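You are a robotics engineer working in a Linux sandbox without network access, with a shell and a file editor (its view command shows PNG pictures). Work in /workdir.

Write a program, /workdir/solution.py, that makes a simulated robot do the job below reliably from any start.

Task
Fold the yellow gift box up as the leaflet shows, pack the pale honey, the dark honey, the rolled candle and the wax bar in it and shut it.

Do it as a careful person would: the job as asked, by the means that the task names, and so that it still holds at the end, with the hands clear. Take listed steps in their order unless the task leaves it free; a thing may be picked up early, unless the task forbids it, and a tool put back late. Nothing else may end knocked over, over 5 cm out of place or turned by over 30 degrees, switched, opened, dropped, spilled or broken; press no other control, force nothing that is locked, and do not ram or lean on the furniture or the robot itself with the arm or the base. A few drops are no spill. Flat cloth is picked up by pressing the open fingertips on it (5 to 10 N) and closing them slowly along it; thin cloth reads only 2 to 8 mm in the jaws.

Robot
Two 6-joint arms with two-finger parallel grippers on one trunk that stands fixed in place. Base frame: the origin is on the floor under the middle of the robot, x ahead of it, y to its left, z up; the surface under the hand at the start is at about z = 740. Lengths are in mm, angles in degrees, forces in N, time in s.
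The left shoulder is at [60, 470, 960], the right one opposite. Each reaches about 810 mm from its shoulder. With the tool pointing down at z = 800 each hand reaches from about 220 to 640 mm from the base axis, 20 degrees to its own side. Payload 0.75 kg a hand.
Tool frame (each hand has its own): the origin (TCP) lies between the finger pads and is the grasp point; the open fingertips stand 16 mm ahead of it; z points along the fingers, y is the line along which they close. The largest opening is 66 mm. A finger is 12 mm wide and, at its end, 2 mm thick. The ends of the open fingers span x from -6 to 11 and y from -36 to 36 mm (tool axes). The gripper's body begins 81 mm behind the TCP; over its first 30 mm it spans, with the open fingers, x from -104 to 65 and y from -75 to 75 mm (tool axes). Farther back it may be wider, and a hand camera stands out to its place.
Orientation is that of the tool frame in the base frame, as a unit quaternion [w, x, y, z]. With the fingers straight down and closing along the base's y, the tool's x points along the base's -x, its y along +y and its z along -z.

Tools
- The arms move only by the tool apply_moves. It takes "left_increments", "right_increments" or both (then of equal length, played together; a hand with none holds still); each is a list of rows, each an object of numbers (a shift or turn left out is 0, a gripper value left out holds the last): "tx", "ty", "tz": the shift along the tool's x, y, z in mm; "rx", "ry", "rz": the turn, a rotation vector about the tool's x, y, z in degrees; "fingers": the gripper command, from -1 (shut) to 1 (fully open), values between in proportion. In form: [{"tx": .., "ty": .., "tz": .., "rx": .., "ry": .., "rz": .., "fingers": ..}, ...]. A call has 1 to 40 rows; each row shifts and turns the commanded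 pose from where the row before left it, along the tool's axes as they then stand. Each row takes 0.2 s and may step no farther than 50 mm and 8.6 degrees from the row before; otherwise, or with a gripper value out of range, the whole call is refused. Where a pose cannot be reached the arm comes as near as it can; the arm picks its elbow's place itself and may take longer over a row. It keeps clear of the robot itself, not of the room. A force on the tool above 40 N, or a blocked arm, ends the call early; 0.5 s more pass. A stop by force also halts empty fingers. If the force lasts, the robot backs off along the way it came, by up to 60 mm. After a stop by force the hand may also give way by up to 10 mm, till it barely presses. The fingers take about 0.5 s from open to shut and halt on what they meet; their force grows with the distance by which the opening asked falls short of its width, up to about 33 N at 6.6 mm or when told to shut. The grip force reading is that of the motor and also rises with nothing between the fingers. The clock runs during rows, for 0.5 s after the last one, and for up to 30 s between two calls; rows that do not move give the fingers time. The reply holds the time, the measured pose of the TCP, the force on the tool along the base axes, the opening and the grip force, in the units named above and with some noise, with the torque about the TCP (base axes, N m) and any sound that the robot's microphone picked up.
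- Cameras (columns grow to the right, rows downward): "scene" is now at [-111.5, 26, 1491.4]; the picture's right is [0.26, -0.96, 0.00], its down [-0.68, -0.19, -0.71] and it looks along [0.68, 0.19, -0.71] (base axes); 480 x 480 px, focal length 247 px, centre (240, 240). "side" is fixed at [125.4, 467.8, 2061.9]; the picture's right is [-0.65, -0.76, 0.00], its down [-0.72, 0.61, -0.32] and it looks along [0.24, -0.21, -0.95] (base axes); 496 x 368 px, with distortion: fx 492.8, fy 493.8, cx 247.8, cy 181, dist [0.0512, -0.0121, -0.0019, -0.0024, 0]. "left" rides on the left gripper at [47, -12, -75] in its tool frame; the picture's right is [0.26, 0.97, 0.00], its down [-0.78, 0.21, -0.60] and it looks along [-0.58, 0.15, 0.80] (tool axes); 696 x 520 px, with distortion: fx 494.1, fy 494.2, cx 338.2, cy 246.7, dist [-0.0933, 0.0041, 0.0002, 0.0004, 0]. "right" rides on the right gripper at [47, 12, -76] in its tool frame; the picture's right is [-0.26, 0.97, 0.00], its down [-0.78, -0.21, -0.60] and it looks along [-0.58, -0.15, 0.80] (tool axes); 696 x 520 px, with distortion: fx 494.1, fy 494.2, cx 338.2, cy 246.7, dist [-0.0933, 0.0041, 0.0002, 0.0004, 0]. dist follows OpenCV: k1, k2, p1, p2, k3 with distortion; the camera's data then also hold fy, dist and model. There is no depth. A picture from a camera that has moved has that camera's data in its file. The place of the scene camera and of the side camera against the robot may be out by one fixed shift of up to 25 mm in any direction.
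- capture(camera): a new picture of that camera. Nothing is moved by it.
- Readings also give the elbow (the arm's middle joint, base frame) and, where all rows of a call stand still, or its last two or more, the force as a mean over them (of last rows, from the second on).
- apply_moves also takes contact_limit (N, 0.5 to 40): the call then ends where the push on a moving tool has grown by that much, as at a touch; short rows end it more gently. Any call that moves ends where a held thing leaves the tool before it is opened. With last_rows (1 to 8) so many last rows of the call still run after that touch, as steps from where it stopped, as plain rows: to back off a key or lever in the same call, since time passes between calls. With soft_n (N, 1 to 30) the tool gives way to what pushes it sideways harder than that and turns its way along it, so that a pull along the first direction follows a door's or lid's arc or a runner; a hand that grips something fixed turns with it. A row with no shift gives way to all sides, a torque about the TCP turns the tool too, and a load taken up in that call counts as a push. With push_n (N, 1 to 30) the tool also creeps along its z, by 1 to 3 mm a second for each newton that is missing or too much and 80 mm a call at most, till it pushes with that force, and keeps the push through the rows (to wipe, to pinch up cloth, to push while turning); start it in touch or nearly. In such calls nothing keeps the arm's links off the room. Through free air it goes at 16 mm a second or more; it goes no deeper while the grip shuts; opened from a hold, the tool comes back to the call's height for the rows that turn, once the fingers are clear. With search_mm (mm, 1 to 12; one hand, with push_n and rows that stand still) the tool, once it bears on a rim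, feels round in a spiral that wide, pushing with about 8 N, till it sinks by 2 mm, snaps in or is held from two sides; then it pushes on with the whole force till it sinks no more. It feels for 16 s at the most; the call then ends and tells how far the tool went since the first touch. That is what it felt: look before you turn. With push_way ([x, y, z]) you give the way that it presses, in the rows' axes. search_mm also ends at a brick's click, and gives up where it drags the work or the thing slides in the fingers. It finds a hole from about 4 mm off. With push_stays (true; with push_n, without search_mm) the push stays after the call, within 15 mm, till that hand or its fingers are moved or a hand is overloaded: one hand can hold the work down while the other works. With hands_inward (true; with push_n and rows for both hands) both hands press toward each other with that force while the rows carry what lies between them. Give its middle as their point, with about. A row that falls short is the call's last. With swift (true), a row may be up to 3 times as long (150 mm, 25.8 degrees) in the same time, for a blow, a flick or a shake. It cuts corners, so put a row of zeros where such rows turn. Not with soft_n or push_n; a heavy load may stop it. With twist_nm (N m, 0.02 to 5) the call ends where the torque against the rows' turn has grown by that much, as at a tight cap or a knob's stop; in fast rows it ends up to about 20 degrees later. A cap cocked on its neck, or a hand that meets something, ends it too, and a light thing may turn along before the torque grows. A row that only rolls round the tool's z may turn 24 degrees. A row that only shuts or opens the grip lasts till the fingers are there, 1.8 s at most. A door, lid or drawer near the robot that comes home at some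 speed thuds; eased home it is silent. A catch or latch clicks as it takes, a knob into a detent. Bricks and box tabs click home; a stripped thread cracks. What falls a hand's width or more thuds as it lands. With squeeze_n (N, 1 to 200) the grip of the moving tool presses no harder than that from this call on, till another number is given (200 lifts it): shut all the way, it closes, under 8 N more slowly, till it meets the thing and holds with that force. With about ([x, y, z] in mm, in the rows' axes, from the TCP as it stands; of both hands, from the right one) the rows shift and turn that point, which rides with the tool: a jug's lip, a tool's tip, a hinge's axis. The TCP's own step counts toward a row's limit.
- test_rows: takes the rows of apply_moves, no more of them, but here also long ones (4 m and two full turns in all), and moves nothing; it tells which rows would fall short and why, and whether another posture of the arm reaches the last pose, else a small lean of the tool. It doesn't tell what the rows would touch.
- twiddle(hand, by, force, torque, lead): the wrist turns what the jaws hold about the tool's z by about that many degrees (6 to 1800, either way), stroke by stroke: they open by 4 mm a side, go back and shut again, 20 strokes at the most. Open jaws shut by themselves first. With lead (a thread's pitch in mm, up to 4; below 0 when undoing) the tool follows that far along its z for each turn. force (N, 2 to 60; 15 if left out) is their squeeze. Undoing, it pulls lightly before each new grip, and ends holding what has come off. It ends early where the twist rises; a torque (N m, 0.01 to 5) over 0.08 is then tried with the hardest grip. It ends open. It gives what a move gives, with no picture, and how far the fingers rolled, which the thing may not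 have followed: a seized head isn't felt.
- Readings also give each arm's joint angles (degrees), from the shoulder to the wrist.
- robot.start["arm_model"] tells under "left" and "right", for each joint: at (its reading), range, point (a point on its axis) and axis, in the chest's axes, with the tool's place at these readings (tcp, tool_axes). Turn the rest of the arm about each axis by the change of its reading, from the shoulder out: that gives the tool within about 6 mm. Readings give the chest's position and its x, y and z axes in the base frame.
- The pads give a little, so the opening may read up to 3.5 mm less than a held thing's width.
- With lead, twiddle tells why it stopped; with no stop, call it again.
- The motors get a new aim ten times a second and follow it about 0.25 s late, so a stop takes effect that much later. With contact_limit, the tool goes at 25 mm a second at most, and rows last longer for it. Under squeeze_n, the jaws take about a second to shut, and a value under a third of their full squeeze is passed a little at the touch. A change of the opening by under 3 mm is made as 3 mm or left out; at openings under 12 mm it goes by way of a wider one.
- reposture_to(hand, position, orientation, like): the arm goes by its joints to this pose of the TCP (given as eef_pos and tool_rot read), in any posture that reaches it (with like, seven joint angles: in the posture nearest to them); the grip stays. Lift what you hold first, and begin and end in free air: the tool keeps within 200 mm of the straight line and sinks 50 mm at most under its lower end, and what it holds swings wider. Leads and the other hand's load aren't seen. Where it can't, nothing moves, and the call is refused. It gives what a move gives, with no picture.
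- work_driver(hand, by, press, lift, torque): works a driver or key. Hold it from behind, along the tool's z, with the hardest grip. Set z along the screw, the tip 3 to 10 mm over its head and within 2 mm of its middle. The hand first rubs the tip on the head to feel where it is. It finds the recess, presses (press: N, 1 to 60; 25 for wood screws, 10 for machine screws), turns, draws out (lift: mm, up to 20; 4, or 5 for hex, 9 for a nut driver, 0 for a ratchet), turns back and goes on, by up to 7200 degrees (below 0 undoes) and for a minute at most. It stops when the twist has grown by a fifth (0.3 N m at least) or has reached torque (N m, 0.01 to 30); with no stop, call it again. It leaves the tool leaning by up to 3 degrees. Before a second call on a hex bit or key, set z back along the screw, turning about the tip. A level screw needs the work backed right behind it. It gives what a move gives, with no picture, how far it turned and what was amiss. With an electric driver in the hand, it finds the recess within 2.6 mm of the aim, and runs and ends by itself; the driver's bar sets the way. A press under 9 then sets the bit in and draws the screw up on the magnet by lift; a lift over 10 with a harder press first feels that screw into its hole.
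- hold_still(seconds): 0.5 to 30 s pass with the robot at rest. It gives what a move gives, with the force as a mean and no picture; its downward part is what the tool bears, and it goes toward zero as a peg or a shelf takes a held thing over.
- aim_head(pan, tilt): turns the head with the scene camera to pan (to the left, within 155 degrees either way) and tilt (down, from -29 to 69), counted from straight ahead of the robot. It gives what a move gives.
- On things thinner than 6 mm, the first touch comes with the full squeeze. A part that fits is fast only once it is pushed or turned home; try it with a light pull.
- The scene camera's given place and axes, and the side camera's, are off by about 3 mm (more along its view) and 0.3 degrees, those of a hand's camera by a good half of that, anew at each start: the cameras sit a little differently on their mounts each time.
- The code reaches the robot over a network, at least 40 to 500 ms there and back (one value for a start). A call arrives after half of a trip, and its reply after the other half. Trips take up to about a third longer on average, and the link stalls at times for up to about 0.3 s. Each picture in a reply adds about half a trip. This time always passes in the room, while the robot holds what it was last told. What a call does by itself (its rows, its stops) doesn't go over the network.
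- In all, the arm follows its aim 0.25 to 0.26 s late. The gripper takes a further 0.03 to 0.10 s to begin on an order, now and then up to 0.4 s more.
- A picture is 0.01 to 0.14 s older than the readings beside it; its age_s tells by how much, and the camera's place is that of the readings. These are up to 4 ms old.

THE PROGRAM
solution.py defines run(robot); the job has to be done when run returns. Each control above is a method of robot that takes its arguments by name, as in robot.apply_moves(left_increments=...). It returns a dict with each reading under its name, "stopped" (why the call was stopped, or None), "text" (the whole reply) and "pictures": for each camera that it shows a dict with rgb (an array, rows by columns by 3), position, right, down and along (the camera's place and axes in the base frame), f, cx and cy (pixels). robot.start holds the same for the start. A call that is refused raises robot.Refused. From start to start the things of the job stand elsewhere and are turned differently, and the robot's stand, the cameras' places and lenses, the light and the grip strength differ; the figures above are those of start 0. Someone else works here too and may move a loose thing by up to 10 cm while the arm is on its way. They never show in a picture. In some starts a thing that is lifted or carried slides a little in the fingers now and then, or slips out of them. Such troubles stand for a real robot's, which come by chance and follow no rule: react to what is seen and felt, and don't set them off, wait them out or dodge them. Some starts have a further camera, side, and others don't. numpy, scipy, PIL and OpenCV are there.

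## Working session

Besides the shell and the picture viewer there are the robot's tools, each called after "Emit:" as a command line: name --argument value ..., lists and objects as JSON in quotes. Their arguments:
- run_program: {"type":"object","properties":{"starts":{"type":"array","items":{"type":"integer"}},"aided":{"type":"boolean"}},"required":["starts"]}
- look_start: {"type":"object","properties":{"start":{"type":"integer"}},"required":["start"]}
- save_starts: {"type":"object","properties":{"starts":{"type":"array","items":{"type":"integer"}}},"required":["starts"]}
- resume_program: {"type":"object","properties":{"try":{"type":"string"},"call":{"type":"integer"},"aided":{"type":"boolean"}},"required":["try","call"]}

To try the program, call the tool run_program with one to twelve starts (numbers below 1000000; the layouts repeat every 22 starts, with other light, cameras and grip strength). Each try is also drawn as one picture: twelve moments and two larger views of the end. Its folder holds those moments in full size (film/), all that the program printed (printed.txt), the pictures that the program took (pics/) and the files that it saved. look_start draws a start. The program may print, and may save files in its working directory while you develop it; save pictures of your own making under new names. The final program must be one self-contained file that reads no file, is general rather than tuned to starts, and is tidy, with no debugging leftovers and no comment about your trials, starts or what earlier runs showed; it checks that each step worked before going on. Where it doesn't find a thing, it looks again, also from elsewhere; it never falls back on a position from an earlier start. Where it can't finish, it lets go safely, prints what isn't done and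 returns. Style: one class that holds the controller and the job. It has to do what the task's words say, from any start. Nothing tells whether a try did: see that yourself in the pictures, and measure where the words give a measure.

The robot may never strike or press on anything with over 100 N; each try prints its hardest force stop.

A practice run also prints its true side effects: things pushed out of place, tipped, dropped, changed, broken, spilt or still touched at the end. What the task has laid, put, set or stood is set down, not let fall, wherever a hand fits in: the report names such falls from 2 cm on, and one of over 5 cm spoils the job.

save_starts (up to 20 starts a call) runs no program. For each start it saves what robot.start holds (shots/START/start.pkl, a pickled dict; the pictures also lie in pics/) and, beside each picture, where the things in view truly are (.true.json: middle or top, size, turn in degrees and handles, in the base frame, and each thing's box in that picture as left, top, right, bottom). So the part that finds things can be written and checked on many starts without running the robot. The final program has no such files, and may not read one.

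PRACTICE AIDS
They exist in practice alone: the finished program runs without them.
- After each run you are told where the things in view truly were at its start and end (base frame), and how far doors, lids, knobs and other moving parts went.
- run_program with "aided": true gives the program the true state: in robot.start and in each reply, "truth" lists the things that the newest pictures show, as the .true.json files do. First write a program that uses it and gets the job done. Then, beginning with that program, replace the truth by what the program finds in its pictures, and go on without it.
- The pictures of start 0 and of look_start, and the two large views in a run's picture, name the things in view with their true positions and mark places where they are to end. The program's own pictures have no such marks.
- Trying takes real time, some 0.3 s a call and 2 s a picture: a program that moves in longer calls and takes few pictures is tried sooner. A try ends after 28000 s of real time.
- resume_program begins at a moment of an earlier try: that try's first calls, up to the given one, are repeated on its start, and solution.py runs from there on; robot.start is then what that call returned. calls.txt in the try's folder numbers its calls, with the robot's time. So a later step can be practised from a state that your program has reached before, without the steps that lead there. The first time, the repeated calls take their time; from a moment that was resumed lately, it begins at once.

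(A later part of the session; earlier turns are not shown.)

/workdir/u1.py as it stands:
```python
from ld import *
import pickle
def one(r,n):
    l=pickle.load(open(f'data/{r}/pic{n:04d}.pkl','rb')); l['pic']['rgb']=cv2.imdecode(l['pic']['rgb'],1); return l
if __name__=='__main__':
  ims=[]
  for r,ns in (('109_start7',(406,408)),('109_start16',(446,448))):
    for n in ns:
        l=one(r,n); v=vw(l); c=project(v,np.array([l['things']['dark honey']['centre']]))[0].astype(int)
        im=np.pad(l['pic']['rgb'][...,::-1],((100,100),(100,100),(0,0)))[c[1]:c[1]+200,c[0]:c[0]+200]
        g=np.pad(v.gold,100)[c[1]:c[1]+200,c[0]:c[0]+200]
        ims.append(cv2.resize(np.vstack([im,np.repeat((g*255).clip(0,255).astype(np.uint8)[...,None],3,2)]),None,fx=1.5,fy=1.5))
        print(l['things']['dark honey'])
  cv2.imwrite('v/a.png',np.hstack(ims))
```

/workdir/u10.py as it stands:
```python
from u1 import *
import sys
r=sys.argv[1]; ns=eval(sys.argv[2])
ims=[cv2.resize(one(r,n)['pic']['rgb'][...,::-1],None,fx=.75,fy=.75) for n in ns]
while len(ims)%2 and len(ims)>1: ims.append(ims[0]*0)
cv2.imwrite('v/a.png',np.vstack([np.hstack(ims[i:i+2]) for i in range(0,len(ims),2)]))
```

Emit:
run_program --starts '[104,110,111,112,113,114,115,116]' --aided true

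```text
start 104: the program ran to its end; ended at 658 s after 276 calls; force stops 0; side effects: none; picture: runs/119_start104/film.png
truly, at the start (base frame, mm): yellow gift box middle [364.0, 250.0, 741.0], turned -49.0 degrees; pale honey middle [561.0, -34.0, 767.0], turned -94.0 degrees; yellow gift box inside top [367.0, 253.0, 743.0], turned -49.0 degrees; dark honey middle [555.0, -114.0, 767.0], turned -94.0 degrees; rolled candle middle [461.0, -26.0, 765.0], turned -94.0 degrees; wax bar middle [455.0, -106.0, 758.0], turned -4.0 degrees; yellow gift box front wall middle [297.0, 193.0, 741.0], turned to 0.0 degrees (shut 90.0, open 0.0); yellow gift box right front ear middle [373.0, 107.0, 741.0], turned to -0.0 degrees (shut 90.0, open 0.0); yellow gift box right outer wall middle [445.0, 156.0, 741.0], turned to -0.0 degrees (shut 90.0, open 0.0); yellow gift box right wall top middle [468.0, 129.0, 741.0], turned to 0.0 degrees (shut 90.0, open 0.0); yellow gift box left front ear middle [223.0, 281.0, 741.0], turned to -0.0 degrees (shut 90.0, open 0.0); yellow gift box right inner wall middle [490.0, 103.0, 741.0], turned to 0.0 degrees (shut 90.0, open 0.0); yellow gift box back wall middle [430.0, 308.0, 741.0], turned to -0.0 degrees (shut 90.0, open 0.0); yellow gift box left outer wall middle [282.0, 345.0, 741.0], turned to -0.0 degrees (shut 90.0, open 0.0); yellow gift box right back ear middle [504.0, 220.0, 741.0], turned to 0.0 degrees (shut 90.0, open 0.0); yellow gift box left wall top middle [259.0, 371.0, 741.0], turned to 0.0 degrees (shut 90.0, open 0.0)
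truly, at the end (base frame, mm): yellow gift box middle [402.0, 286.0, 741.0], turned -86.0 degrees; pale honey middle [430.0, 245.0, 762.0], turned -139.0 degrees; yellow gift box inside top [406.0, 286.0, 743.0], turned -86.0 degrees; dark honey middle [429.0, 300.0, 762.0], turned 14.0 degrees; rolled candle middle [393.0, 270.0, 760.0], turned 13.0 degrees; wax bar middle [408.0, 333.0, 753.0], turned -176.0 degrees; yellow gift box left front ear middle [308.0, 394.0, 742.0], turned to 0.0 degrees (shut 90.0, open 0.0); yellow gift box front wall middle [315.0, 280.0, 742.0], turned to 0.0 degrees (shut 90.0, open 0.0); yellow gift box left outer wall middle [393.0, 410.0, 742.0], turned to 0.0 degrees (shut 90.0, open 0.0); yellow gift box left wall top middle [391.0, 445.0, 742.0], turned to 0.0 degrees (shut 90.0, open 0.0); yellow gift box left inner wall middle [389.0, 479.0, 742.0], turned to 0.0 degrees (shut 90.0, open 0.0); yellow gift box right front ear middle [324.0, 165.0, 742.0], turned to 0.0 degrees (shut 90.0, open 0.0); yellow gift box left back ear middle [481.0, 406.0, 742.0], turned to 0.0 degrees (shut 90.0, open 0.0); yellow gift box back wall middle [490.0, 292.0, 741.0], turned to 0.0 degrees (shut 90.0, open 0.0); yellow gift box right outer wall middle [411.0, 161.0, 742.0], turned to 0.0 degrees (shut 90.0, open 0.0); yellow gift box right wall top middle [413.0, 126.0, 742.0], turned to 0.0 degrees (shut 90.0, open 0.0)
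truly, parts that move: yellow gift box front wall turns from 90 (shut) to 0 (open) degrees: 0 at the start, 0 to 0 on the way, 0 at the end; yellow gift box right front ear turns from 90 (shut) to 0 (open) degrees: -0 at the start, -0 to -0 on the way, 0 at the end; yellow gift box right outer wall turns from 90 (shut) to 0 (open) degrees: -0 at the start, -0 to -0 on the way, 0 at the end; yellow gift box right wall top turns from 90 (shut) to 0 (open) degrees: 0 at the start, 0 to 0 on the way, 0 at the end; yellow gift box left front ear turns from 90 (shut) to 0 (open) degrees: -0 at the start, -0 to -0 on the way, 0 at the end; yellow gift box right inner wall turns from 90 (shut) to 0 (open) degrees: 0 at the start, 0 to 0 on the way, 0 at the end; yellow gift box back wall turns from 90 (shut) to 0 (open) degrees: -0 at the start, -0 to -0 on the way, 0 at the end; yellow gift box left outer wall turns from 90 (shut) to 0 (open) degrees: -0 at the start, -0 to -0 on the way, 0 at the end

start 110: the program ran to its end; ended at 934 s after 274 calls; force stops 0; side effects: none; picture: runs/119_start110/film.png
truly, at the start (base frame, mm): yellow gift box middle [401.0, 294.0, 741.0], turned -104.0 degrees; pale honey middle [479.0, -148.0, 767.0], turned 146.0 degrees; yellow gift box inside top [405.0, 293.0, 743.0], turned -104.0 degrees; dark honey middle [413.0, -103.0, 767.0], turned 146.0 degrees; rolled candle middle [536.0, -65.0, 765.0], turned 146.0 degrees; wax bar middle [469.0, -20.0, 758.0], turned -124.0 degrees; yellow gift box right outer wall middle [370.0, 173.0, 741.0], turned to -0.0 degrees (shut 90.0, open 0.0); yellow gift box right front ear middle [288.0, 204.0, 741.0], turned to -0.0 degrees (shut 90.0, open 0.0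); yellow gift box right wall top middle [361.0, 139.0, 741.0], turned to 0.0 degrees (shut 90.0, open 0.0); yellow gift box right back ear middle [456.0, 161.0, 741.0], turned to 0.0 degrees (shut 90.0, open 0.0); yellow gift box right inner wall middle [353.0, 106.0, 741.0], turned to 0.0 degrees (shut 90.0, open 0.0); yellow gift box front wall middle [316.0, 316.0, 741.0], turned to 0.0 degrees (shut 90.0, open 0.0); yellow gift box back wall middle [486.0, 272.0, 741.0], turned to -0.0 degrees (shut 90.0, open 0.0); yellow gift box right lid wing middle [544.0, 149.0, 741.0], turned to 0.0 degrees (shut 90.0, open 0.0); yellow gift box lid middle [570.0, 251.0, 741.0], turned to -0.0 degrees (shut 90.0, open 0.0); yellow gift box left outer wall middle [432.0, 415.0, 741.0], turned to -0.0 degrees (shut 90.0, open 0.0)
truly, at the end (base frame, mm): yellow gift box middle [417.0, 280.0, 741.0], turned -87.0 degrees; pale honey middle [444.0, 242.0, 762.0], turned -58.0 degrees; yellow gift box inside top [421.0, 280.0, 743.0], turned -87.0 degrees; dark honey middle [339.0, 40.0, 779.0], turned -24.0 degrees; rolled candle middle [535.0, -66.0, 765.0], turned 146.0 degrees; wax bar middle [328.0, 42.0, 750.0], turned -49.0 degrees; yellow gift box back wall middle [505.0, 285.0, 741.0], turned to 0.0 degrees (shut 90.0, open 0.0); yellow gift box left back ear middle [497.0, 399.0, 742.0], turned to 0.0 degrees (shut 90.0, open 0.0); yellow gift box lid middle [591.0, 289.0, 742.0], turned to 0.0 degrees (shut 90.0, open 0.0); yellow gift box left outer wall middle [410.0, 405.0, 742.0], turned to 0.0 degrees (shut 90.0, open 0.0); yellow gift box left lid wing middle [586.0, 394.0, 742.0], turned to 0.1 degrees (shut 90.0, open 0.0); yellow gift box left wall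 top middle [408.0, 440.0, 742.0], turned to 0.0 degrees (shut 90.0, open 0.0); yellow gift box right back ear middle [509.0, 170.0, 742.0], turned to 0.0 degrees (shut 90.0, open 0.0); yellow gift box left inner wall middle [407.0, 474.0, 742.0], turned to 0.0 degrees (shut 90.0, open 0.0); yellow gift box front wall middle [329.0, 276.0, 742.0], turned to 0.0 degrees (shut 90.0, open 0.0); yellow gift box left front ear middle [324.0, 390.0, 742.0], turned to 0.0 degrees (shut 90.0, open 0.0)
truly, parts that move: yellow gift box right outer wall turns from 90 (shut) to 0 (open) degrees: -0 at the start, -0 to -0 on the way, 0 at the end; yellow gift box right front ear turns from 90 (shut) to 0 (open) degrees: -0 at the start, -0 to -0 on the way, 0 at the end; yellow gift box right wall top turns from 90 (shut) to 0 (open) degrees: 0 at the start, 0 to 0.2 on the way, -0 at the end; yellow gift box right back ear turns from 90 (shut) to 0 (open) degrees: 0 at the start, 0 to 0 on the way, 0 at the end; yellow gift box right inner wall turns from 90 (shut) to 0 (open) degrees: 0 at the start, 0 to 0.2 on the way, 0 at the end; yellow gift box front wall turns from 90 (shut) to 0 (open) degrees: 0 at the start, 0 to 0 on the way, 0 at the end; yellow gift box back wall turns from 90 (shut) to 0 (open) degrees: -0 at the start, -0 to -0 on the way, 0 at the end; yellow gift box right lid wing turns from 90 (shut) to 0 (open) degrees: 0 at the start, 0 to 0 on the way, 0 at the end

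start 111: the program ran to its end; ended at 620 s after 271 calls; force stops 0; side effects: none; picture: runs/119_start111/film.png
truly, at the start (base frame, mm): yellow gift box middle [453.0, 288.0, 741.0], turned -70.0 degrees; pale honey middle [541.0, -100.0, 767.0], turned 132.0 degrees; yellow gift box inside top [457.0, 289.0, 743.0], turned -70.0 degrees; dark honey middle [487.0, -41.0, 767.0], turned 132.0 degrees; rolled candle middle [615.0, -33.0, 765.0], turned 132.0 degrees; wax bar middle [561.0, 27.0, 758.0], turned -138.0 degrees; yellow gift box front wall middle [371.0, 258.0, 741.0], turned to 0.0 degrees (shut 90.0, open 0.0); yellow gift box left front ear middle [333.0, 367.0, 741.0], turned to -0.0 degrees (shut 90.0, open 0.0); yellow gift box right front ear middle [411.0, 150.0, 741.0], turned to -0.0 degrees (shut 90.0, open 0.0); yellow gift box left outer wall middle [411.0, 405.0, 741.0], turned to -0.0 degrees (shut 90.0, open 0.0); yellow gift box right outer wall middle [496.0, 170.0, 741.0], turned to -0.0 degrees (shut 90.0, open 0.0); yellow gift box left wall top middle [399.0, 438.0, 741.0], turned to 0.0 degrees (shut 90.0, open 0.0); yellow gift box right wall top middle [508.0, 137.0, 741.0], turned to 0.0 degrees (shut 90.0, open 0.0); yellow gift box back wall middle [536.0, 318.0, 741.0], turned to -0.0 degrees (shut 90.0, open 0.0); yellow gift box left inner wall middle [388.0, 470.0, 741.0], turned to 0.0 degrees (shut 90.0, open 0.0); yellow gift box right inner wall middle [519.0, 105.0, 741.0], turned to 0.0 degrees (shut 90.0, open 0.0)
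truly, at the end (base frame, mm): yellow gift box middle [438.0, 283.0, 741.0], turned -77.0 degrees; pale honey middle [473.0, 248.0, 762.0], turned -172.0 degrees; yellow gift box inside top [442.0, 284.0, 743.0], turned -77.0 degrees; dark honey middle [461.0, 299.0, 762.0], turned -69.0 degrees; rolled candle middle [434.0, 264.0, 760.0], turned -93.0 degrees; wax bar middle [430.0, 329.0, 753.0], turned 14.0 degrees; yellow gift box left front ear middle [328.0, 375.0, 742.0], turned to 0.0 degrees (shut 90.0, open 0.0); yellow gift box front wall middle [353.0, 263.0, 742.0], turned to 0.0 degrees (shut 90.0, open 0.0); yellow gift box left outer wall middle [410.0, 405.0, 742.0], turned to 0.0 degrees (shut 90.0, open 0.0); yellow gift box left wall top middle [402.0, 438.0, 742.0], turned to -0.0 degrees (shut 90.0, open 0.0); yellow gift box left inner wall middle [394.0, 472.0, 742.0], turned to -0.0 degrees (shut 90.0, open 0.0); yellow gift box left back ear middle [496.0, 415.0, 742.0], turned to 0.0 degrees (shut 90.0, open 0.0); yellow gift box right front ear middle [380.0, 151.0, 742.0], turned to 0.0 degrees (shut 90.0, open 0.0); yellow gift box back wall middle [524.0, 303.0, 742.0], turned to 0.0 degrees (shut 90.0, open 0.0); yellow gift box right outer wall middle [467.0, 161.0, 742.0], turned to 0.1 degrees (shut 90.0, open 0.0); yellow gift box right wall top middle [475.0, 127.0, 742.0], turned to -0.1 degrees (shut 90.0, open 0.0)
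truly, parts that move: yellow gift box front wall turns from 90 (shut) to 0 (open) degrees: 0 at the start, 0 to 0 on the way, 0 at the end; yellow gift box left front ear turns from 90 (shut) to 0 (open) degrees: -0 at the start, -0 to -0 on the way, 0 at the end; yellow gift box right front ear turns from 90 (shut) to 0 (open) degrees: -0 at the start, -0 to -0 on the way, 0 at the end; yellow gift box left outer wall turns from 90 (shut) to 0 (open) degrees: -0 at the start, -0 to -0 on the way, 0 at the end; yellow gift box right outer wall turns from 90 (shut) to 0 (open) degrees: -0 at the start, -0 to 0.1 on the way, 0.1 at the end; yellow gift box left wall top turns from 90 (shut) to 0 (open) degrees: 0 at the start, 0 to 0 on the way, -0 at the end; yellow gift box right wall top turns from 90 (shut) to 0 (open) degrees: 0 at the start, -0.1 to 0 on the way, -0.1 at the end; yellow gift box back wall turns from 90 (shut) to 0 (open) degrees: -0 at the start, -0 to -0 on the way, 0 at the end

start 112: the program ran to its end; ended at 446 s after 195 calls; force stops 0; side effects: rolled candle was let fall 3 cm into its place; picture: runs/119_start112/film.png
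truly, at the start (base frame, mm): yellow gift box middle [405.0, 415.0, 741.0], turned -115.0 degrees; pale honey middle [422.0, -77.0, 767.0], turned 123.0 degrees; yellow gift box inside top [409.0, 413.0, 743.0], turned -115.0 degrees; dark honey middle [379.0, -9.0, 767.0], turned 123.0 degrees; rolled candle middle [506.0, -23.0, 765.0], turned 123.0 degrees; wax bar middle [463.0, 44.0, 758.0], turned -147.0 degrees; yellow gift box right outer wall middle [352.0, 302.0, 741.0], turned to -0.0 degrees (shut 90.0, open 0.0); yellow gift box right wall top middle [338.0, 270.0, 741.0], turned to 0.0 degrees (shut 90.0, open 0.0); yellow gift box right inner wall middle [323.0, 239.0, 741.0], turned to 0.0 degrees (shut 90.0, open 0.0); yellow gift box right front ear middle [278.0, 347.0, 741.0], turned to -0.0 degrees (shut 90.0, open 0.0); yellow gift box right back ear middle [435.0, 274.0, 741.0], turned to 0.0 degrees (shut 90.0, open 0.0); yellow gift box front wall middle [326.0, 452.0, 741.0], turned to 0.0 degrees (shut 90.0, open 0.0); yellow gift box back wall middle [485.0, 378.0, 741.0], turned to -0.0 degrees (shut 90.0, open 0.0); yellow gift box right lid wing middle [519.0, 246.0, 741.0], turned to 0.0 degrees (shut 90.0, open 0.0); yellow gift box lid middle [563.0, 341.0, 741.0], turned to -0.0 degrees (shut 90.0, open 0.0); yellow gift box left front ear middle [375.0, 556.0, 741.0], turned to -0.0 degrees (shut 90.0, open 0.0)
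truly, at the end (base frame, mm): yellow gift box middle [397.0, 307.0, 741.0], turned -98.0 degrees; pale honey middle [428.0, 263.0, 762.0], turned -160.0 degrees; yellow gift box inside top [401.0, 306.0, 743.0], turned -98.0 degrees; dark honey middle [425.0, 315.0, 762.0], turned 124.0 degrees; rolled candle middle [380.0, 102.0, 760.0], turned 158.0 degrees; wax bar middle [463.0, 44.0, 758.0], turned -147.0 degrees; yellow gift box right back ear middle [468.0, 181.0, 742.0], turned to 0.0 degrees (shut 90.0, open 0.0); yellow gift box back wall middle [484.0, 295.0, 741.0], turned to 0.0 degrees (shut 90.0, open 0.0); yellow gift box right outer wall middle [380.0, 183.0, 742.0], turned to 0.0 degrees (shut 90.0, open 0.0); yellow gift box right wall top middle [376.0, 148.0, 742.0], turned to -0.1 degrees (shut 90.0, open 0.0); yellow gift box right lid wing middle [556.0, 179.0, 742.0], turned to 0.0 degrees (shut 90.0, open 0.0); yellow gift box lid middle [570.0, 284.0, 742.0], turned to 0.0 degrees (shut 90.0, open 0.0); yellow gift box right inner wall middle [371.0, 114.0, 742.0], turned to -0.0 degrees (shut 90.0, open 0.0); yellow gift box right front ear middle [296.0, 204.0, 742.0], turned to 0.0 degrees (shut 90.0, open 0.0); yellow gift box front wall middle [310.0, 318.0, 742.0], turned to 0.0 degrees (shut 90.0, open 0.0); yellow gift box left back ear middle [498.0, 409.0, 742.0], turned to 0.1 degrees (shut 90.0, open 0.0)
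truly, parts that move: yellow gift box right outer wall turns from 90 (shut) to 0 (open) degrees: -0 at the start, -0 to -0 on the way, 0 at the end; yellow gift box right wall top turns from 90 (shut) to 0 (open) degrees: 0 at the start, -0.1 to 0 on the way, -0.1 at the end; yellow gift box right inner wall turns from 90 (shut) to 0 (open) degrees: 0 at the start, 0 to 0 on the way, -0 at the end; yellow gift box right front ear turns from 90 (shut) to 0 (open) degrees: -0 at the start, -0 to -0 on the way, 0 at the end; yellow gift box right back ear turns from 90 (shut) to 0 (open) degrees: 0 at the start, 0 to 0 on the way, 0 at the end; yellow gift box front wall turns from 90 (shut) to 0 (open) degrees: 0 at the start, 0 to 0 on the way, 0 at the end; yellow gift box back wall turns from 90 (shut) to 0 (open) degrees: -0 at the start, -0 to -0 on the way, 0 at the end; yellow gift box right lid wing turns from 90 (shut) to 0 (open) degrees: 0 at the start, 0 to 0 on the way, 0 at the end

start 113: the program ran to its end; ended at 380 s after 141 calls; force stops 1, the hardest at 40 N; side effects: gift rape was dropped, not set down; gift forest was dropped, not set down; pale honey was let fall 6 cm into its place; dark honey was let fall 6 cm into its place; picture: runs/119_start113/film.png
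truly, at the start (base frame, mm): yellow gift box middle [286.0, 341.0, 741.0], turned -94.0 degrees; pale honey middle [434.0, -50.0, 767.0], turned -141.0 degrees; yellow gift box inside top [290.0, 341.0, 743.0], turned -94.0 degrees; dark honey middle [372.0, -100.0, 767.0], turned -141.0 degrees; rolled candle middle [372.0, 28.0, 765.0], turned -141.0 degrees; wax bar middle [309.0, -22.0, 758.0], turned -51.0 degrees; honey gift fittings board middle [372.0, -36.0, 744.0], turned -141.0 degrees; yellow gift box left lid wing middle [467.0, 435.0, 741.0], turned to 0.0 degrees (shut 90.0, open 0.0); yellow gift box left back ear middle [380.0, 450.0, 741.0], turned to 0.0 degrees (shut 90.0, open 0.0); yellow gift box right inner wall middle [274.0, 147.0, 741.0], turned to 0.0 degrees (shut 90.0, open 0.0); yellow gift box lid middle [460.0, 330.0, 741.0], turned to -0.0 degrees (shut 90.0, open 0.0); yellow gift box back wall middle [374.0, 335.0, 741.0], turned to -0.0 degrees (shut 90.0, open 0.0); yellow gift box right wall top middle [276.0, 181.0, 741.0], turned to 0.0 degrees (shut 90.0, open 0.0); yellow gift box left outer wall middle [294.0, 466.0, 741.0], turned to -0.0 degrees (shut 90.0, open 0.0); yellow gift box tuck flap middle [543.0, 325.0, 741.0], turned to -0.0 degrees (shut 90.0, open 0.0); yellow gift box left wall top middle [296.0, 500.0, 741.0], turned to 0.0 degrees (shut 90.0, open 0.0)
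truly, at the end (base frame, mm): yellow gift box middle [373.0, 318.0, 741.0], turned -101.0 degrees; pale honey middle [346.0, 149.0, 762.0], turned -106.0 degrees; yellow gift box inside top [377.0, 317.0, 743.0], turned -101.0 degrees; dark honey middle [309.0, -132.0, 759.0], turned -152.0 degrees; rolled candle middle [371.0, 26.0, 765.0], turned -141.0 degrees; wax bar middle [309.0, -25.0, 758.0], turned -51.0 degrees; yellow gift box right back ear middle [435.0, 188.0, 742.0], turned to 0.0 degrees (shut 90.0, open 0.0); yellow gift box back wall middle [459.0, 300.0, 741.0], turned to -0.0 degrees (shut 90.0, open 0.0); yellow gift box right outer wall middle [348.0, 195.0, 742.0], turned to 0.0 degrees (shut 90.0, open 0.0); yellow gift box right lid wing middle [524.0, 180.0, 742.0], turned to 0.0 degrees (shut 90.0, open 0.0); yellow gift box right wall top middle [342.0, 161.0, 742.0], turned to -0.1 degrees (shut 90.0, open 0.0); yellow gift box lid middle [544.0, 284.0, 742.0], turned to 0.0 degrees (shut 90.0, open 0.0); yellow gift box right inner wall middle [335.0, 127.0, 741.0], turned to 0.1 degrees (shut 90.0, open 0.0); yellow gift box right front ear middle [265.0, 222.0, 742.0], turned to 0.0 degrees (shut 90.0, open 0.0); yellow gift box front wall middle [287.0, 335.0, 742.0], turned to 0.0 degrees (shut 90.0, open 0.0); yellow gift box left back ear middle [480.0, 413.0, 742.0], turned to 0.0 degrees (shut 90.0, open 0.0)
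truly, parts that move: yellow gift box left lid wing turns from 90 (shut) to 0 (open) degrees: 0 at the start, 0 to 0 on the way, 0 at the end; yellow gift box left back ear turns from 90 (shut) to 0 (open) degrees: 0 at the start, -0.1 to 0 on the way, 0 at the end; yellow gift box right inner wall turns from 90 (shut) to 0 (open) degrees: 0 at the start, 0 to 0.3 on the way, 0.1 at the end; yellow gift box lid turns from 90 (shut) to 0 (open) degrees: -0 at the start, -0 to -0 on the way, 0 at the end; yellow gift box back wall turns from 90 (shut) to 0 (open) degrees: -0 at the start, -0 to 0.1 on the way, -0 at the end; yellow gift box right wall top turns from 90 (shut) to 0 (open) degrees: 0 at the start, -0.3 to 0 on the way, -0.1 at the end; yellow gift box left outer wall turns from 90 (shut) to 0 (open) degrees: -0 at the start, -0 to -0 on the way, 0 at the end; yellow gift box tuck flap turns from 90 (shut) to 0 (open) degrees: -0 at the start, -0 to -0 on the way, -0 at the end

start 114: the program ran to its end; ended at 380 s after 159 calls; force stops 0; side effects: none; picture: runs/119_start114/film.png
truly, at the start (base frame, mm): yellow gift box middle [367.0, 288.0, 741.0], turned -77.0 degrees; pale honey middle [381.0, -34.0, 767.0], turned -16.0 degrees; yellow gift box inside top [371.0, 289.0, 743.0], turned -77.0 degrees; dark honey middle [457.0, -57.0, 767.0], turned -16.0 degrees; rolled candle middle [352.0, -130.0, 765.0], turned -16.0 degrees; wax bar middle [429.0, -153.0, 758.0], turned 74.0 degrees; honey gift fittings board middle [405.0, -93.0, 744.0], turned -16.0 degrees; yellow gift box right inner wall middle [411.0, 99.0, 741.0], turned to 0.0 degrees (shut 90.0, open 0.0); yellow gift box right outer wall middle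 [395.0, 166.0, 741.0], turned to -0.0 degrees (shut 90.0, open 0.0); yellow gift box right front ear middle [309.0, 156.0, 741.0], turned to -0.0 degrees (shut 90.0, open 0.0); yellow gift box right wall top middle [403.0, 132.0, 741.0], turned to 0.0 degrees (shut 90.0, open 0.0); yellow gift box front wall middle [281.0, 268.0, 741.0], turned to 0.0 degrees (shut 90.0, open 0.0); yellow gift box right back ear middle [477.0, 196.0, 741.0], turned to 0.0 degrees (shut 90.0, open 0.0); yellow gift box back wall middle [453.0, 308.0, 741.0], turned to -0.0 degrees (shut 90.0, open 0.0); yellow gift box right lid wing middle [561.0, 226.0, 741.0], turned to 0.0 degrees (shut 90.0, open 0.0); yellow gift box left front ear middle [256.0, 380.0, 741.0], turned to -0.0 degrees (shut 90.0, open 0.0)
truly, at the end (base frame, mm): yellow gift box middle [413.0, 289.0, 741.0], turned -83.0 degrees; pale honey middle [442.0, 253.0, 762.0], turned 32.0 degrees; yellow gift box inside top [417.0, 289.0, 743.0], turned -83.0 degrees; dark honey middle [432.0, 113.0, 762.0], turned 46.0 degrees; rolled candle middle [352.0, -130.0, 765.0], turned -16.0 degrees; wax bar middle [429.0, -153.0, 758.0], turned 74.0 degrees; yellow gift box back wall middle [501.0, 300.0, 741.0], turned to -0.0 degrees (shut 90.0, open 0.0); yellow gift box right back ear middle [514.0, 186.0, 742.0], turned to 0.0 degrees (shut 90.0, open 0.0); yellow gift box lid middle [586.0, 311.0, 742.0], turned to 0.0 degrees (shut 90.0, open 0.0); yellow gift box right lid wing middle [600.0, 207.0, 742.0], turned to 0.0 degrees (shut 90.0, open 0.0); yellow gift box right outer wall middle [430.0, 165.0, 742.0], turned to 0.0 degrees (shut 90.0, open 0.0); yellow gift box right wall top middle [434.0, 130.0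, 742.0], turned to -0.1 degrees (shut 90.0, open 0.0); yellow gift box left back ear middle [484.0, 414.0, 742.0], turned to 0.2 degrees (shut 90.0, open 0.0); yellow gift box right inner wall middle [439.0, 96.0, 741.0], turned to 0.1 degrees (shut 90.0, open 0.0); yellow gift box front wall middle [326.0, 277.0, 742.0], turned to 0.1 degrees (shut 90.0, open 0.0); yellow gift box right front ear middle [342.0, 164.0, 742.0], turned to -0.0 degrees (shut 90.0, open 0.0)
truly, parts that move: yellow gift box right inner wall turns from 90 (shut) to 0 (open) degrees: 0 at the start, 0 to 0.1 on the way, 0.1 at the end; yellow gift box right outer wall turns from 90 (shut) to 0 (open) degrees: -0 at the start, -0 to -0 on the way, 0 at the end; yellow gift box right front ear turns from 90 (shut) to 0 (open) degrees: -0 at the start, -0 to -0 on the way, -0 at the end; yellow gift box right wall top turns from 90 (shut) to 0 (open) degrees: 0 at the start, -0.1 to 0 on the way, -0.1 at the end; yellow gift box front wall turns from 90 (shut) to 0 (open) degrees: 0 at the start, 0 to 0.1 on the way, 0.1 at the end; yellow gift box right back ear turns from 90 (shut) to 0 (open) degrees: 0 at the start, 0 to 0 on the way, 0 at the end; yellow gift box back wall turns from 90 (shut) to 0 (open) degrees: -0 at the start, -0 to -0 on the way, -0 at the end; yellow gift box right lid wing turns from 90 (shut) to 0 (open) degrees: 0 at the start, 0 to 0 on the way, 0 at the end

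start 115: the program ran to its end; ended at 432 s after 165 calls; force stops 0; side effects: dark honey was let fall 3 cm into its place; picture: runs/119_start115/film.png
truly, at the start (base frame, mm): yellow gift box middle [292.0, 275.0, 741.0], turned -77.0 degrees; pale honey middle [395.0, -36.0, 767.0], turned -20.0 degrees; yellow gift box inside top [296.0, 276.0, 743.0], turned -77.0 degrees; dark honey middle [470.0, -64.0, 767.0], turned -20.0 degrees; rolled candle middle [360.0, -130.0, 765.0], turned -20.0 degrees; wax bar middle [435.0, -158.0, 758.0], turned 70.0 degrees; honey gift fittings board middle [415.0, -97.0, 744.0], turned -20.0 degrees; yellow gift box right inner wall middle [336.0, 86.0, 741.0], turned to 0.0 degrees (shut 90.0, open 0.0); yellow gift box right outer wall middle [321.0, 153.0, 741.0], turned to -0.0 degrees (shut 90.0, open 0.0); yellow gift box right wall top middle [329.0, 119.0, 741.0], turned to 0.0 degrees (shut 90.0, open 0.0); yellow gift box right front ear middle [234.0, 144.0, 741.0], turned to -0.0 degrees (shut 90.0, open 0.0); yellow gift box right back ear middle [403.0, 183.0, 741.0], turned to 0.0 degrees (shut 90.0, open 0.0); yellow gift box front wall middle [207.0, 255.0, 741.0], turned to 0.0 degrees (shut 90.0, open 0.0); yellow gift box back wall middle [378.0, 295.0, 741.0], turned to -0.0 degrees (shut 90.0, open 0.0); yellow gift box right lid wing middle [487.0, 212.0, 741.0], turned to 0.0 degrees (shut 90.0, open 0.0); yellow gift box lid middle [462.0, 314.0, 741.0], turned to -0.0 degrees (shut 90.0, open 0.0)
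truly, at the end (base frame, mm): yellow gift box middle [408.0, 293.0, 741.0], turned -88.0 degrees; pale honey middle [432.0, 254.0, 762.0], turned -9.0 degrees; yellow gift box inside top [412.0, 293.0, 743.0], turned -88.0 degrees; dark honey middle [417.0, 123.0, 762.0], turned 38.0 degrees; rolled candle middle [360.0, -130.0, 765.0], turned -20.0 degrees; wax bar middle [436.0, -157.0, 758.0], turned 70.0 degrees; yellow gift box left lid wing middle [579.0, 404.0, 742.0], turned to 0.1 degrees (shut 90.0, open 0.0); yellow gift box left back ear middle [491.0, 411.0, 742.0], turned to 0.1 degrees (shut 90.0, open 0.0); yellow gift box lid middle [582.0, 299.0, 742.0], turned to 0.0 degrees (shut 90.0, open 0.0); yellow gift box tuck flap middle [665.0, 302.0, 742.0], turned to -0.0 degrees (shut 90.0, open 0.0); yellow gift box back wall middle [496.0, 296.0, 741.0], turned to 0.0 degrees (shut 90.0, open 0.0); yellow gift box left outer wall middle [404.0, 418.0, 742.0], turned to 0.1 degrees (shut 90.0, open 0.0); yellow gift box left wall top middle [403.0, 453.0, 742.0], turned to 0.0 degrees (shut 90.0, open 0.0); honey gift leaflet middle [767.0, 164.0, 873.0], turned -110.0 degrees; yellow gift box left inner wall middle [401.0, 487.0, 742.0], turned to 0.0 degrees (shut 90.0, open 0.0); yellow gift box right lid wing middle [586.0, 194.0, 742.0], turned to 0.0 degrees (shut 90.0, open 0.0)
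truly, parts that move: yellow gift box right inner wall turns from 90 (shut) to 0 (open) degrees: 0 at the start, 0 to 0 on the way, 0 at the end; yellow gift box right outer wall turns from 90 (shut) to 0 (open) degrees: -0 at the start, -0 to -0 on the way, 0 at the end; yellow gift box right wall top turns from 90 (shut) to 0 (open) degrees: 0 at the start, 0 to 0 on the way, -0 at the end; yellow gift box right front ear turns from 90 (shut) to 0 (open) degrees: -0 at the start, -0 to -0 on the way, 0 at the end; yellow gift box right back ear turns from 90 (shut) to 0 (open) degrees: 0 at the start, 0 to 0 on the way, -0 at the end; yellow gift box front wall turns from 90 (shut) to 0 (open) degrees: 0 at the start, 0 to 0 on the way, 0 at the end; yellow gift box back wall turns from 90 (shut) to 0 (open) degrees: -0 at the start, -0 to -0 on the way, 0 at the end; yellow gift box right lid wing turns from 90 (shut) to 0 (open) degrees: 0 at the start, 0 to 0 on the way, 0 at the end

start 116: the program ran to its end; ended at 1234 s after 496 calls; force stops 0; side effects: none; picture: runs/119_start116/film.png
truly, at the start (base frame, mm): yellow gift box middle [331.0, 348.0, 741.0], turned -90.0 degrees; pale honey middle [558.0, -2.0, 767.0], turned -149.0 degrees; yellow gift box inside top [335.0, 348.0, 743.0], turned -90.0 degrees; dark honey middle [490.0, -44.0, 767.0], turned -149.0 degrees; rolled candle middle [506.0, 83.0, 765.0], turned -149.0 degrees; wax bar middle [438.0, 42.0, 758.0], turned -59.0 degrees; yellow gift box left back ear middle [418.0, 463.0, 741.0], turned to 0.0 degrees (shut 90.0, open 0.0); yellow gift box back wall middle [419.0, 348.0, 741.0], turned to -0.0 degrees (shut 90.0, open 0.0); yellow gift box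 left lid wing middle [506.0, 453.0, 741.0], turned to 0.0 degrees (shut 90.0, open 0.0); yellow gift box lid middle [506.0, 348.0, 741.0], turned to -0.0 degrees (shut 90.0, open 0.0); yellow gift box left outer wall middle [331.0, 473.0, 741.0], turned to -0.0 degrees (shut 90.0, open 0.0); yellow gift box left wall top middle [331.0, 508.0, 741.0], turned to 0.0 degrees (shut 90.0, open 0.0); yellow gift box left inner wall middle [331.0, 542.0, 741.0], turned to 0.0 degrees (shut 90.0, open 0.0); yellow gift box right back ear middle [418.0, 233.0, 741.0], turned to 0.0 degrees (shut 90.0, open 0.0); yellow gift box tuck flap middle [588.0, 348.0, 741.0], turned to -0.0 degrees (shut 90.0, open 0.0); yellow gift box left front ear middle [245.0, 463.0, 741.0], turned to -0.0 degrees (shut 90.0, open 0.0)
truly, at the end (base frame, mm): yellow gift box middle [385.0, 309.0, 741.0], turned -98.0 degrees; pale honey middle [402.0, 265.0, 762.0], turned 167.0 degrees; yellow gift box inside top [389.0, 309.0, 743.0], turned -98.0 degrees; dark honey middle [408.0, 320.0, 762.0], turned -135.0 degrees; rolled candle middle [369.0, 298.0, 760.0], turned 124.0 degrees; wax bar middle [358.0, 118.0, 753.0], turned -17.0 degrees; yellow gift box back wall middle [472.0, 297.0, 741.0], turned to -0.0 degrees (shut 90.0, open 0.0); yellow gift box right back ear middle [455.0, 184.0, 742.0], turned to 0.0 degrees (shut 90.0, open 0.0); yellow gift box right outer wall middle [368.0, 186.0, 742.0], turned to 0.0 degrees (shut 90.0, open 0.0); yellow gift box right wall top middle [363.0, 151.0, 742.0], turned to -0.0 degrees (shut 90.0, open 0.0); yellow gift box lid middle [558.0, 286.0, 742.0], turned to 0.0 degrees (shut 90.0, open 0.0); yellow gift box front wall middle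 [298.0, 321.0, 742.0], turned to 0.0 degrees (shut 90.0, open 0.0); yellow gift box right lid wing middle [544.0, 181.0, 742.0], turned to 0.0 degrees (shut 90.0, open 0.0); yellow gift box right front ear middle [283.0, 207.0, 742.0], turned to 0.0 degrees (shut 90.0, open 0.0); yellow gift box right inner wall middle [358.0, 117.0, 742.0], turned to 0.0 degrees (shut 90.0, open 0.0); yellow gift box left back ear middle [486.0, 412.0, 742.0], turned to 0.0 degrees (shut 90.0, open 0.0)
truly, parts that move: yellow gift box left back ear turns from 90 (shut) to 0 (open) degrees: 0 at the start, 0 to 0 on the way, 0 at the end; yellow gift box back wall turns from 90 (shut) to 0 (open) degrees: -0 at the start, -0 to -0 on the way, -0 at the end; yellow gift box left lid wing turns from 90 (shut) to 0 (open) degrees: 0 at the start, 0 to 0.1 on the way, 0.1 at the end; yellow gift box lid turns from 90 (shut) to 0 (open) degrees: -0 at the start, -0.1 to -0 on the way, 0 at the end; yellow gift box left outer wall turns from 90 (shut) to 0 (open) degrees: -0 at the start, -0 to -0 on the way, 0 at the end; yellow gift box left wall top turns from 90 (shut) to 0 (open) degrees: 0 at the start, 0 to 0 on the way, 0 at the end; yellow gift box left inner wall turns from 90 (shut) to 0 (open) degrees: 0 at the start, 0 to 0 on the way, 0 at the end; yellow gift box right back ear turns from 90 (shut) to 0 (open) degrees: 0 at the start, 0 to 0 on the way, 0 at the end
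```

```bash
cd /workdir; ./keep 119; ./sm 119 "FAIL|HALT" 90 | uniq -c | sed 's/  */ /g'; grep -E "GOODS|TRUE|FAIL|STILL" data/119_start110/out.txt | sed 's/  */ /g' | cut -c1-110 | sed -n 14,40p
```

```text
 1 == 119_start104: # 276 END
 1 FAIL pack ('pale honey',) test drop
 1 FAIL pack ('dark honey',) test drop
 1 FAIL pack ('rolled candle',) test drop
 1 FAIL pack ('wax bar',) test drop
 1 == 119_start110: # 94 step21 pack['dark honey']
 1 FAIL pack ('pale honey',) test drop
 1 FAIL pack ('dark honey',) test drop
 4 FAIL pack ('dark honey',) not seen: dark honey
 1 HALT not seen: dark honey
 1 == 119_start111: # 271 END
 1 FAIL pack ('pale honey',) test drop
 1 FAIL pack ('dark honey',) test drop
 1 FAIL pack ('rolled candle',) test drop
 1 FAIL pack ('wax bar',) test drop
 1 == 119_start112: # 118 step22 pack['rolled candle']
 1 FAIL pack ('pale honey',) test drop
 1 FAIL pack ('dark honey',) test drop
 1 FAIL pack ('rolled candle',) test drop
 4 FAIL pack ('rolled candle',) not seen: rolled candle
 1 HALT not seen: rolled candle
 1 == 119_start113: # 47 step20 pack['pale honey']
 1 FAIL pack ('pale honey',) test drop
 1 FAIL pack ('pale honey',) not seen: pale honey
 1 FAIL pack ('pale honey',) test drop
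 1 FAIL pack ('pale honey',) stopped in row 1 (right hand): the force on the tool passed its 
 1 FAIL pack ('pale honey',) not seen: pale honey
 1 HALT not seen: pale honey
 1 == 119_start114: # 82 step21 pack['dark honey']
 1 FAIL pack ('pale honey',) test drop
 1 FAIL pack ('dark honey',) test drop
 4 FAIL pack ('dark honey',) not seen: dark honey
 1 HALT not seen: dark honey
 1 == 119_start115: # 82 step21 pack['dark honey']
 1 FAIL pack ('pale honey',) test drop
 1 FAIL pack ('dark honey',) test drop
 4 FAIL pack ('dark honey',) not seen: dark honey
 1 HALT not seen: dark honey
 1 == 119_start116: # 414 step23 pack['wax bar']
 1 FAIL pack ('pale honey',) test drop
 1 FAIL pack ('pale honey',) not seen: pale honey
 1 FAIL pack ('pale honey',) the pale honey doesn't stay in its place
 1 FAIL pack ('dark honey',) test drop
 1 FAIL pack ('rolled candle',) test drop
 1 FAIL pack ('rolled candle',) the left hand can't get at the rolled candle
 1 FAIL pack ('wax bar',) test drop
 4 FAIL pack ('wax bar',) not seen: wax bar
 1 HALT not seen: wax bar
TRUE dark [ 413. -103. 767.] tilt 0
STILL dark honey True 0.82
FAIL pack ('dark honey',) test drop
GOODS left dark [574.1 175.6 246.5 8. 1. ] d[120.1 134.6]
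TRUE dark [454. 41. 765.] tilt 66
GOODS left dark [457.2 -17.4 327.5 0. 1. ] d[ 3.2 -58.4]
TRUE dark [454. 41. 765.] tilt 66
STILL dark honey True 0.50
GOODS left dark [498.3 166.4 185. 0. 1. ] d[ 58.3 134.4]
TRUE dark [440. 32. 764.] tilt 74
GOODS left dark [437.5 30. -25. 0. 1. ] d[-2.5 -2. ]
TRUE dark [440. 32. 764.] tilt 74
STILL dark honey True 0.37
GOODS left dark [498.8 167.5 189. 0. 1. ] d[159.8 127.5]
TRUE dark [339. 40. 779.] tilt 95
GOODS left dark [498.8 167.5 189. 0. 1. ] d[159.8 127.5]
TRUE dark [339. 40. 779.] tilt 95
FAIL pack ('dark honey',) not seen: dark honey
GOODS left dark [498.8 167.5 189. 0. 1. ] d[159.8 127.5]
TRUE dark [339. 40. 779.] tilt 95
FAIL pack ('dark honey',) not seen: dark honey
GOODS left dark [345.5 44.2 6.5 0. 0. ] d[6.5 4.2]
TRUE dark [339. 40. 779.] tilt 95
STILL dark honey False 0.36
GOODS left dark [491.6 159.9 91. 0. 1. ] d[152.6 119.9]
TRUE dark [339. 40. 779.] tilt 95
GOODS left dark [491.6 159.9 91. 0. 1. ] d[152.6 119.9]
```

```bash
cd /workdir && for s in 104 110 111 112 114 115 116; do echo $s $(grep -B1 DROPPED data/119_start$s/out.txt | grep -v DROP | sed 's/ e .*//; s/.*\[/[/; s/  */ /g' | grep -v '^--'); done; grep -E "GOODS|TRUE|FAIL|STILL" data/119_start113/out.txt | sed 's/  */ /g' | cut -c1-100 | sed -n 3,40p | uniq; python3 u10.py 119_start113 "[59,61,63,65]" 2>/dev/null || ls data/119_start113 | tr '\n' ' '
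```

```text
104 [ 26 -300 84] [ 37 -330 84] [ -5 -224 45] [ 2 -360 34]
110 [ -72 -267 48] [ 3 -207 48]
111 [-104 -240 40] [ 29 -344 48] [ 29 -300 81] [ -84 -230 34]
112 [ 58 -332 84] [ 20 -215 48] [ -8 -187 45]
114 [ -25 -238 48] [ 8 -170 90]
115 [ 3 -233 48] [ 8 -170 111]
116 [ 8 -170 90] [ 24 -193 48] [ 43 -197 45] [ -12 -178 34]
GOODS left pale [436.2 -48.5 -17. 8. 0. ] d[2.2 3.5]
TRUE pale [434. -52. 767.] tilt 0
STILL pale honey True 0.90
FAIL pack ('pale honey',) test drop
GOODS left pale [358. 110.8 -17. 8. 0. ] d[ 29. -13.2]
TRUE pale [329. 124. 762.] tilt 0
FAIL pack ('pale honey',) not seen: pale honey
GOODS left pale [ 379.9 -117.1 13. 0. 1. ] d[ 50.9 -241.1]
TRUE pale [329. 124. 762.] tilt 0
GOODS right dark [375. -99. 13. 8. 0.] d[3. 3.]
TRUE dark [ 372. -102. 767.] tilt 0
STILL dark honey True 0.93
FAIL pack ('pale honey',) test drop
GOODS right pale [365.3 111.1 255.5 0. 1. ] d[ 36.3 -12.9]
TRUE pale [329. 124. 762.] tilt 0
STILL pale honey True 0.36
FAIL pack ('pale honey',) stopped in row 1 (right hand): the force on the tool passed its limit at 4
GOODS left pale [365.3 111.1 255.5 0. 1. ] d[ 19.3 -37.9]
TRUE pale [346. 149. 762.] tilt 0
FAIL pack ('pale honey',) not seen: pale honey
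out.txt pic0008.pkl pic0010.pkl pic0012.pkl pic0014.pkl pic0016.pkl pic0018.pkl pic0020.pkl pic0022.pkl pic0024.pkl pic0026.pkl pic0029.pkl pic0031.pkl pic0033.pkl pic0035.pkl pic0037.pkl pic0047.pkl pic0049.pkl pic0051.pkl pic0053.pkl pic0063.pkl pic0065.pkl pic0067.pkl pic0069.pkl pic0071.pkl pic0073.pkl pic0075.pkl pic0079.pkl pic0081.pkl pic0083.pkl pic0085.pkl pic0087.pkl pic0090.pkl pic0092.pkl pic0094.pkl pic0106.pkl pic0109.pkl pic0111.pkl pic0113.pkl pic0115.pkl pic0117.pkl pic0128.pkl pic0131.pkl pic0133.pkl pic0135.pkl pic0137.pkl pic0139.pkl pic0141.pkl states.pkl 
```

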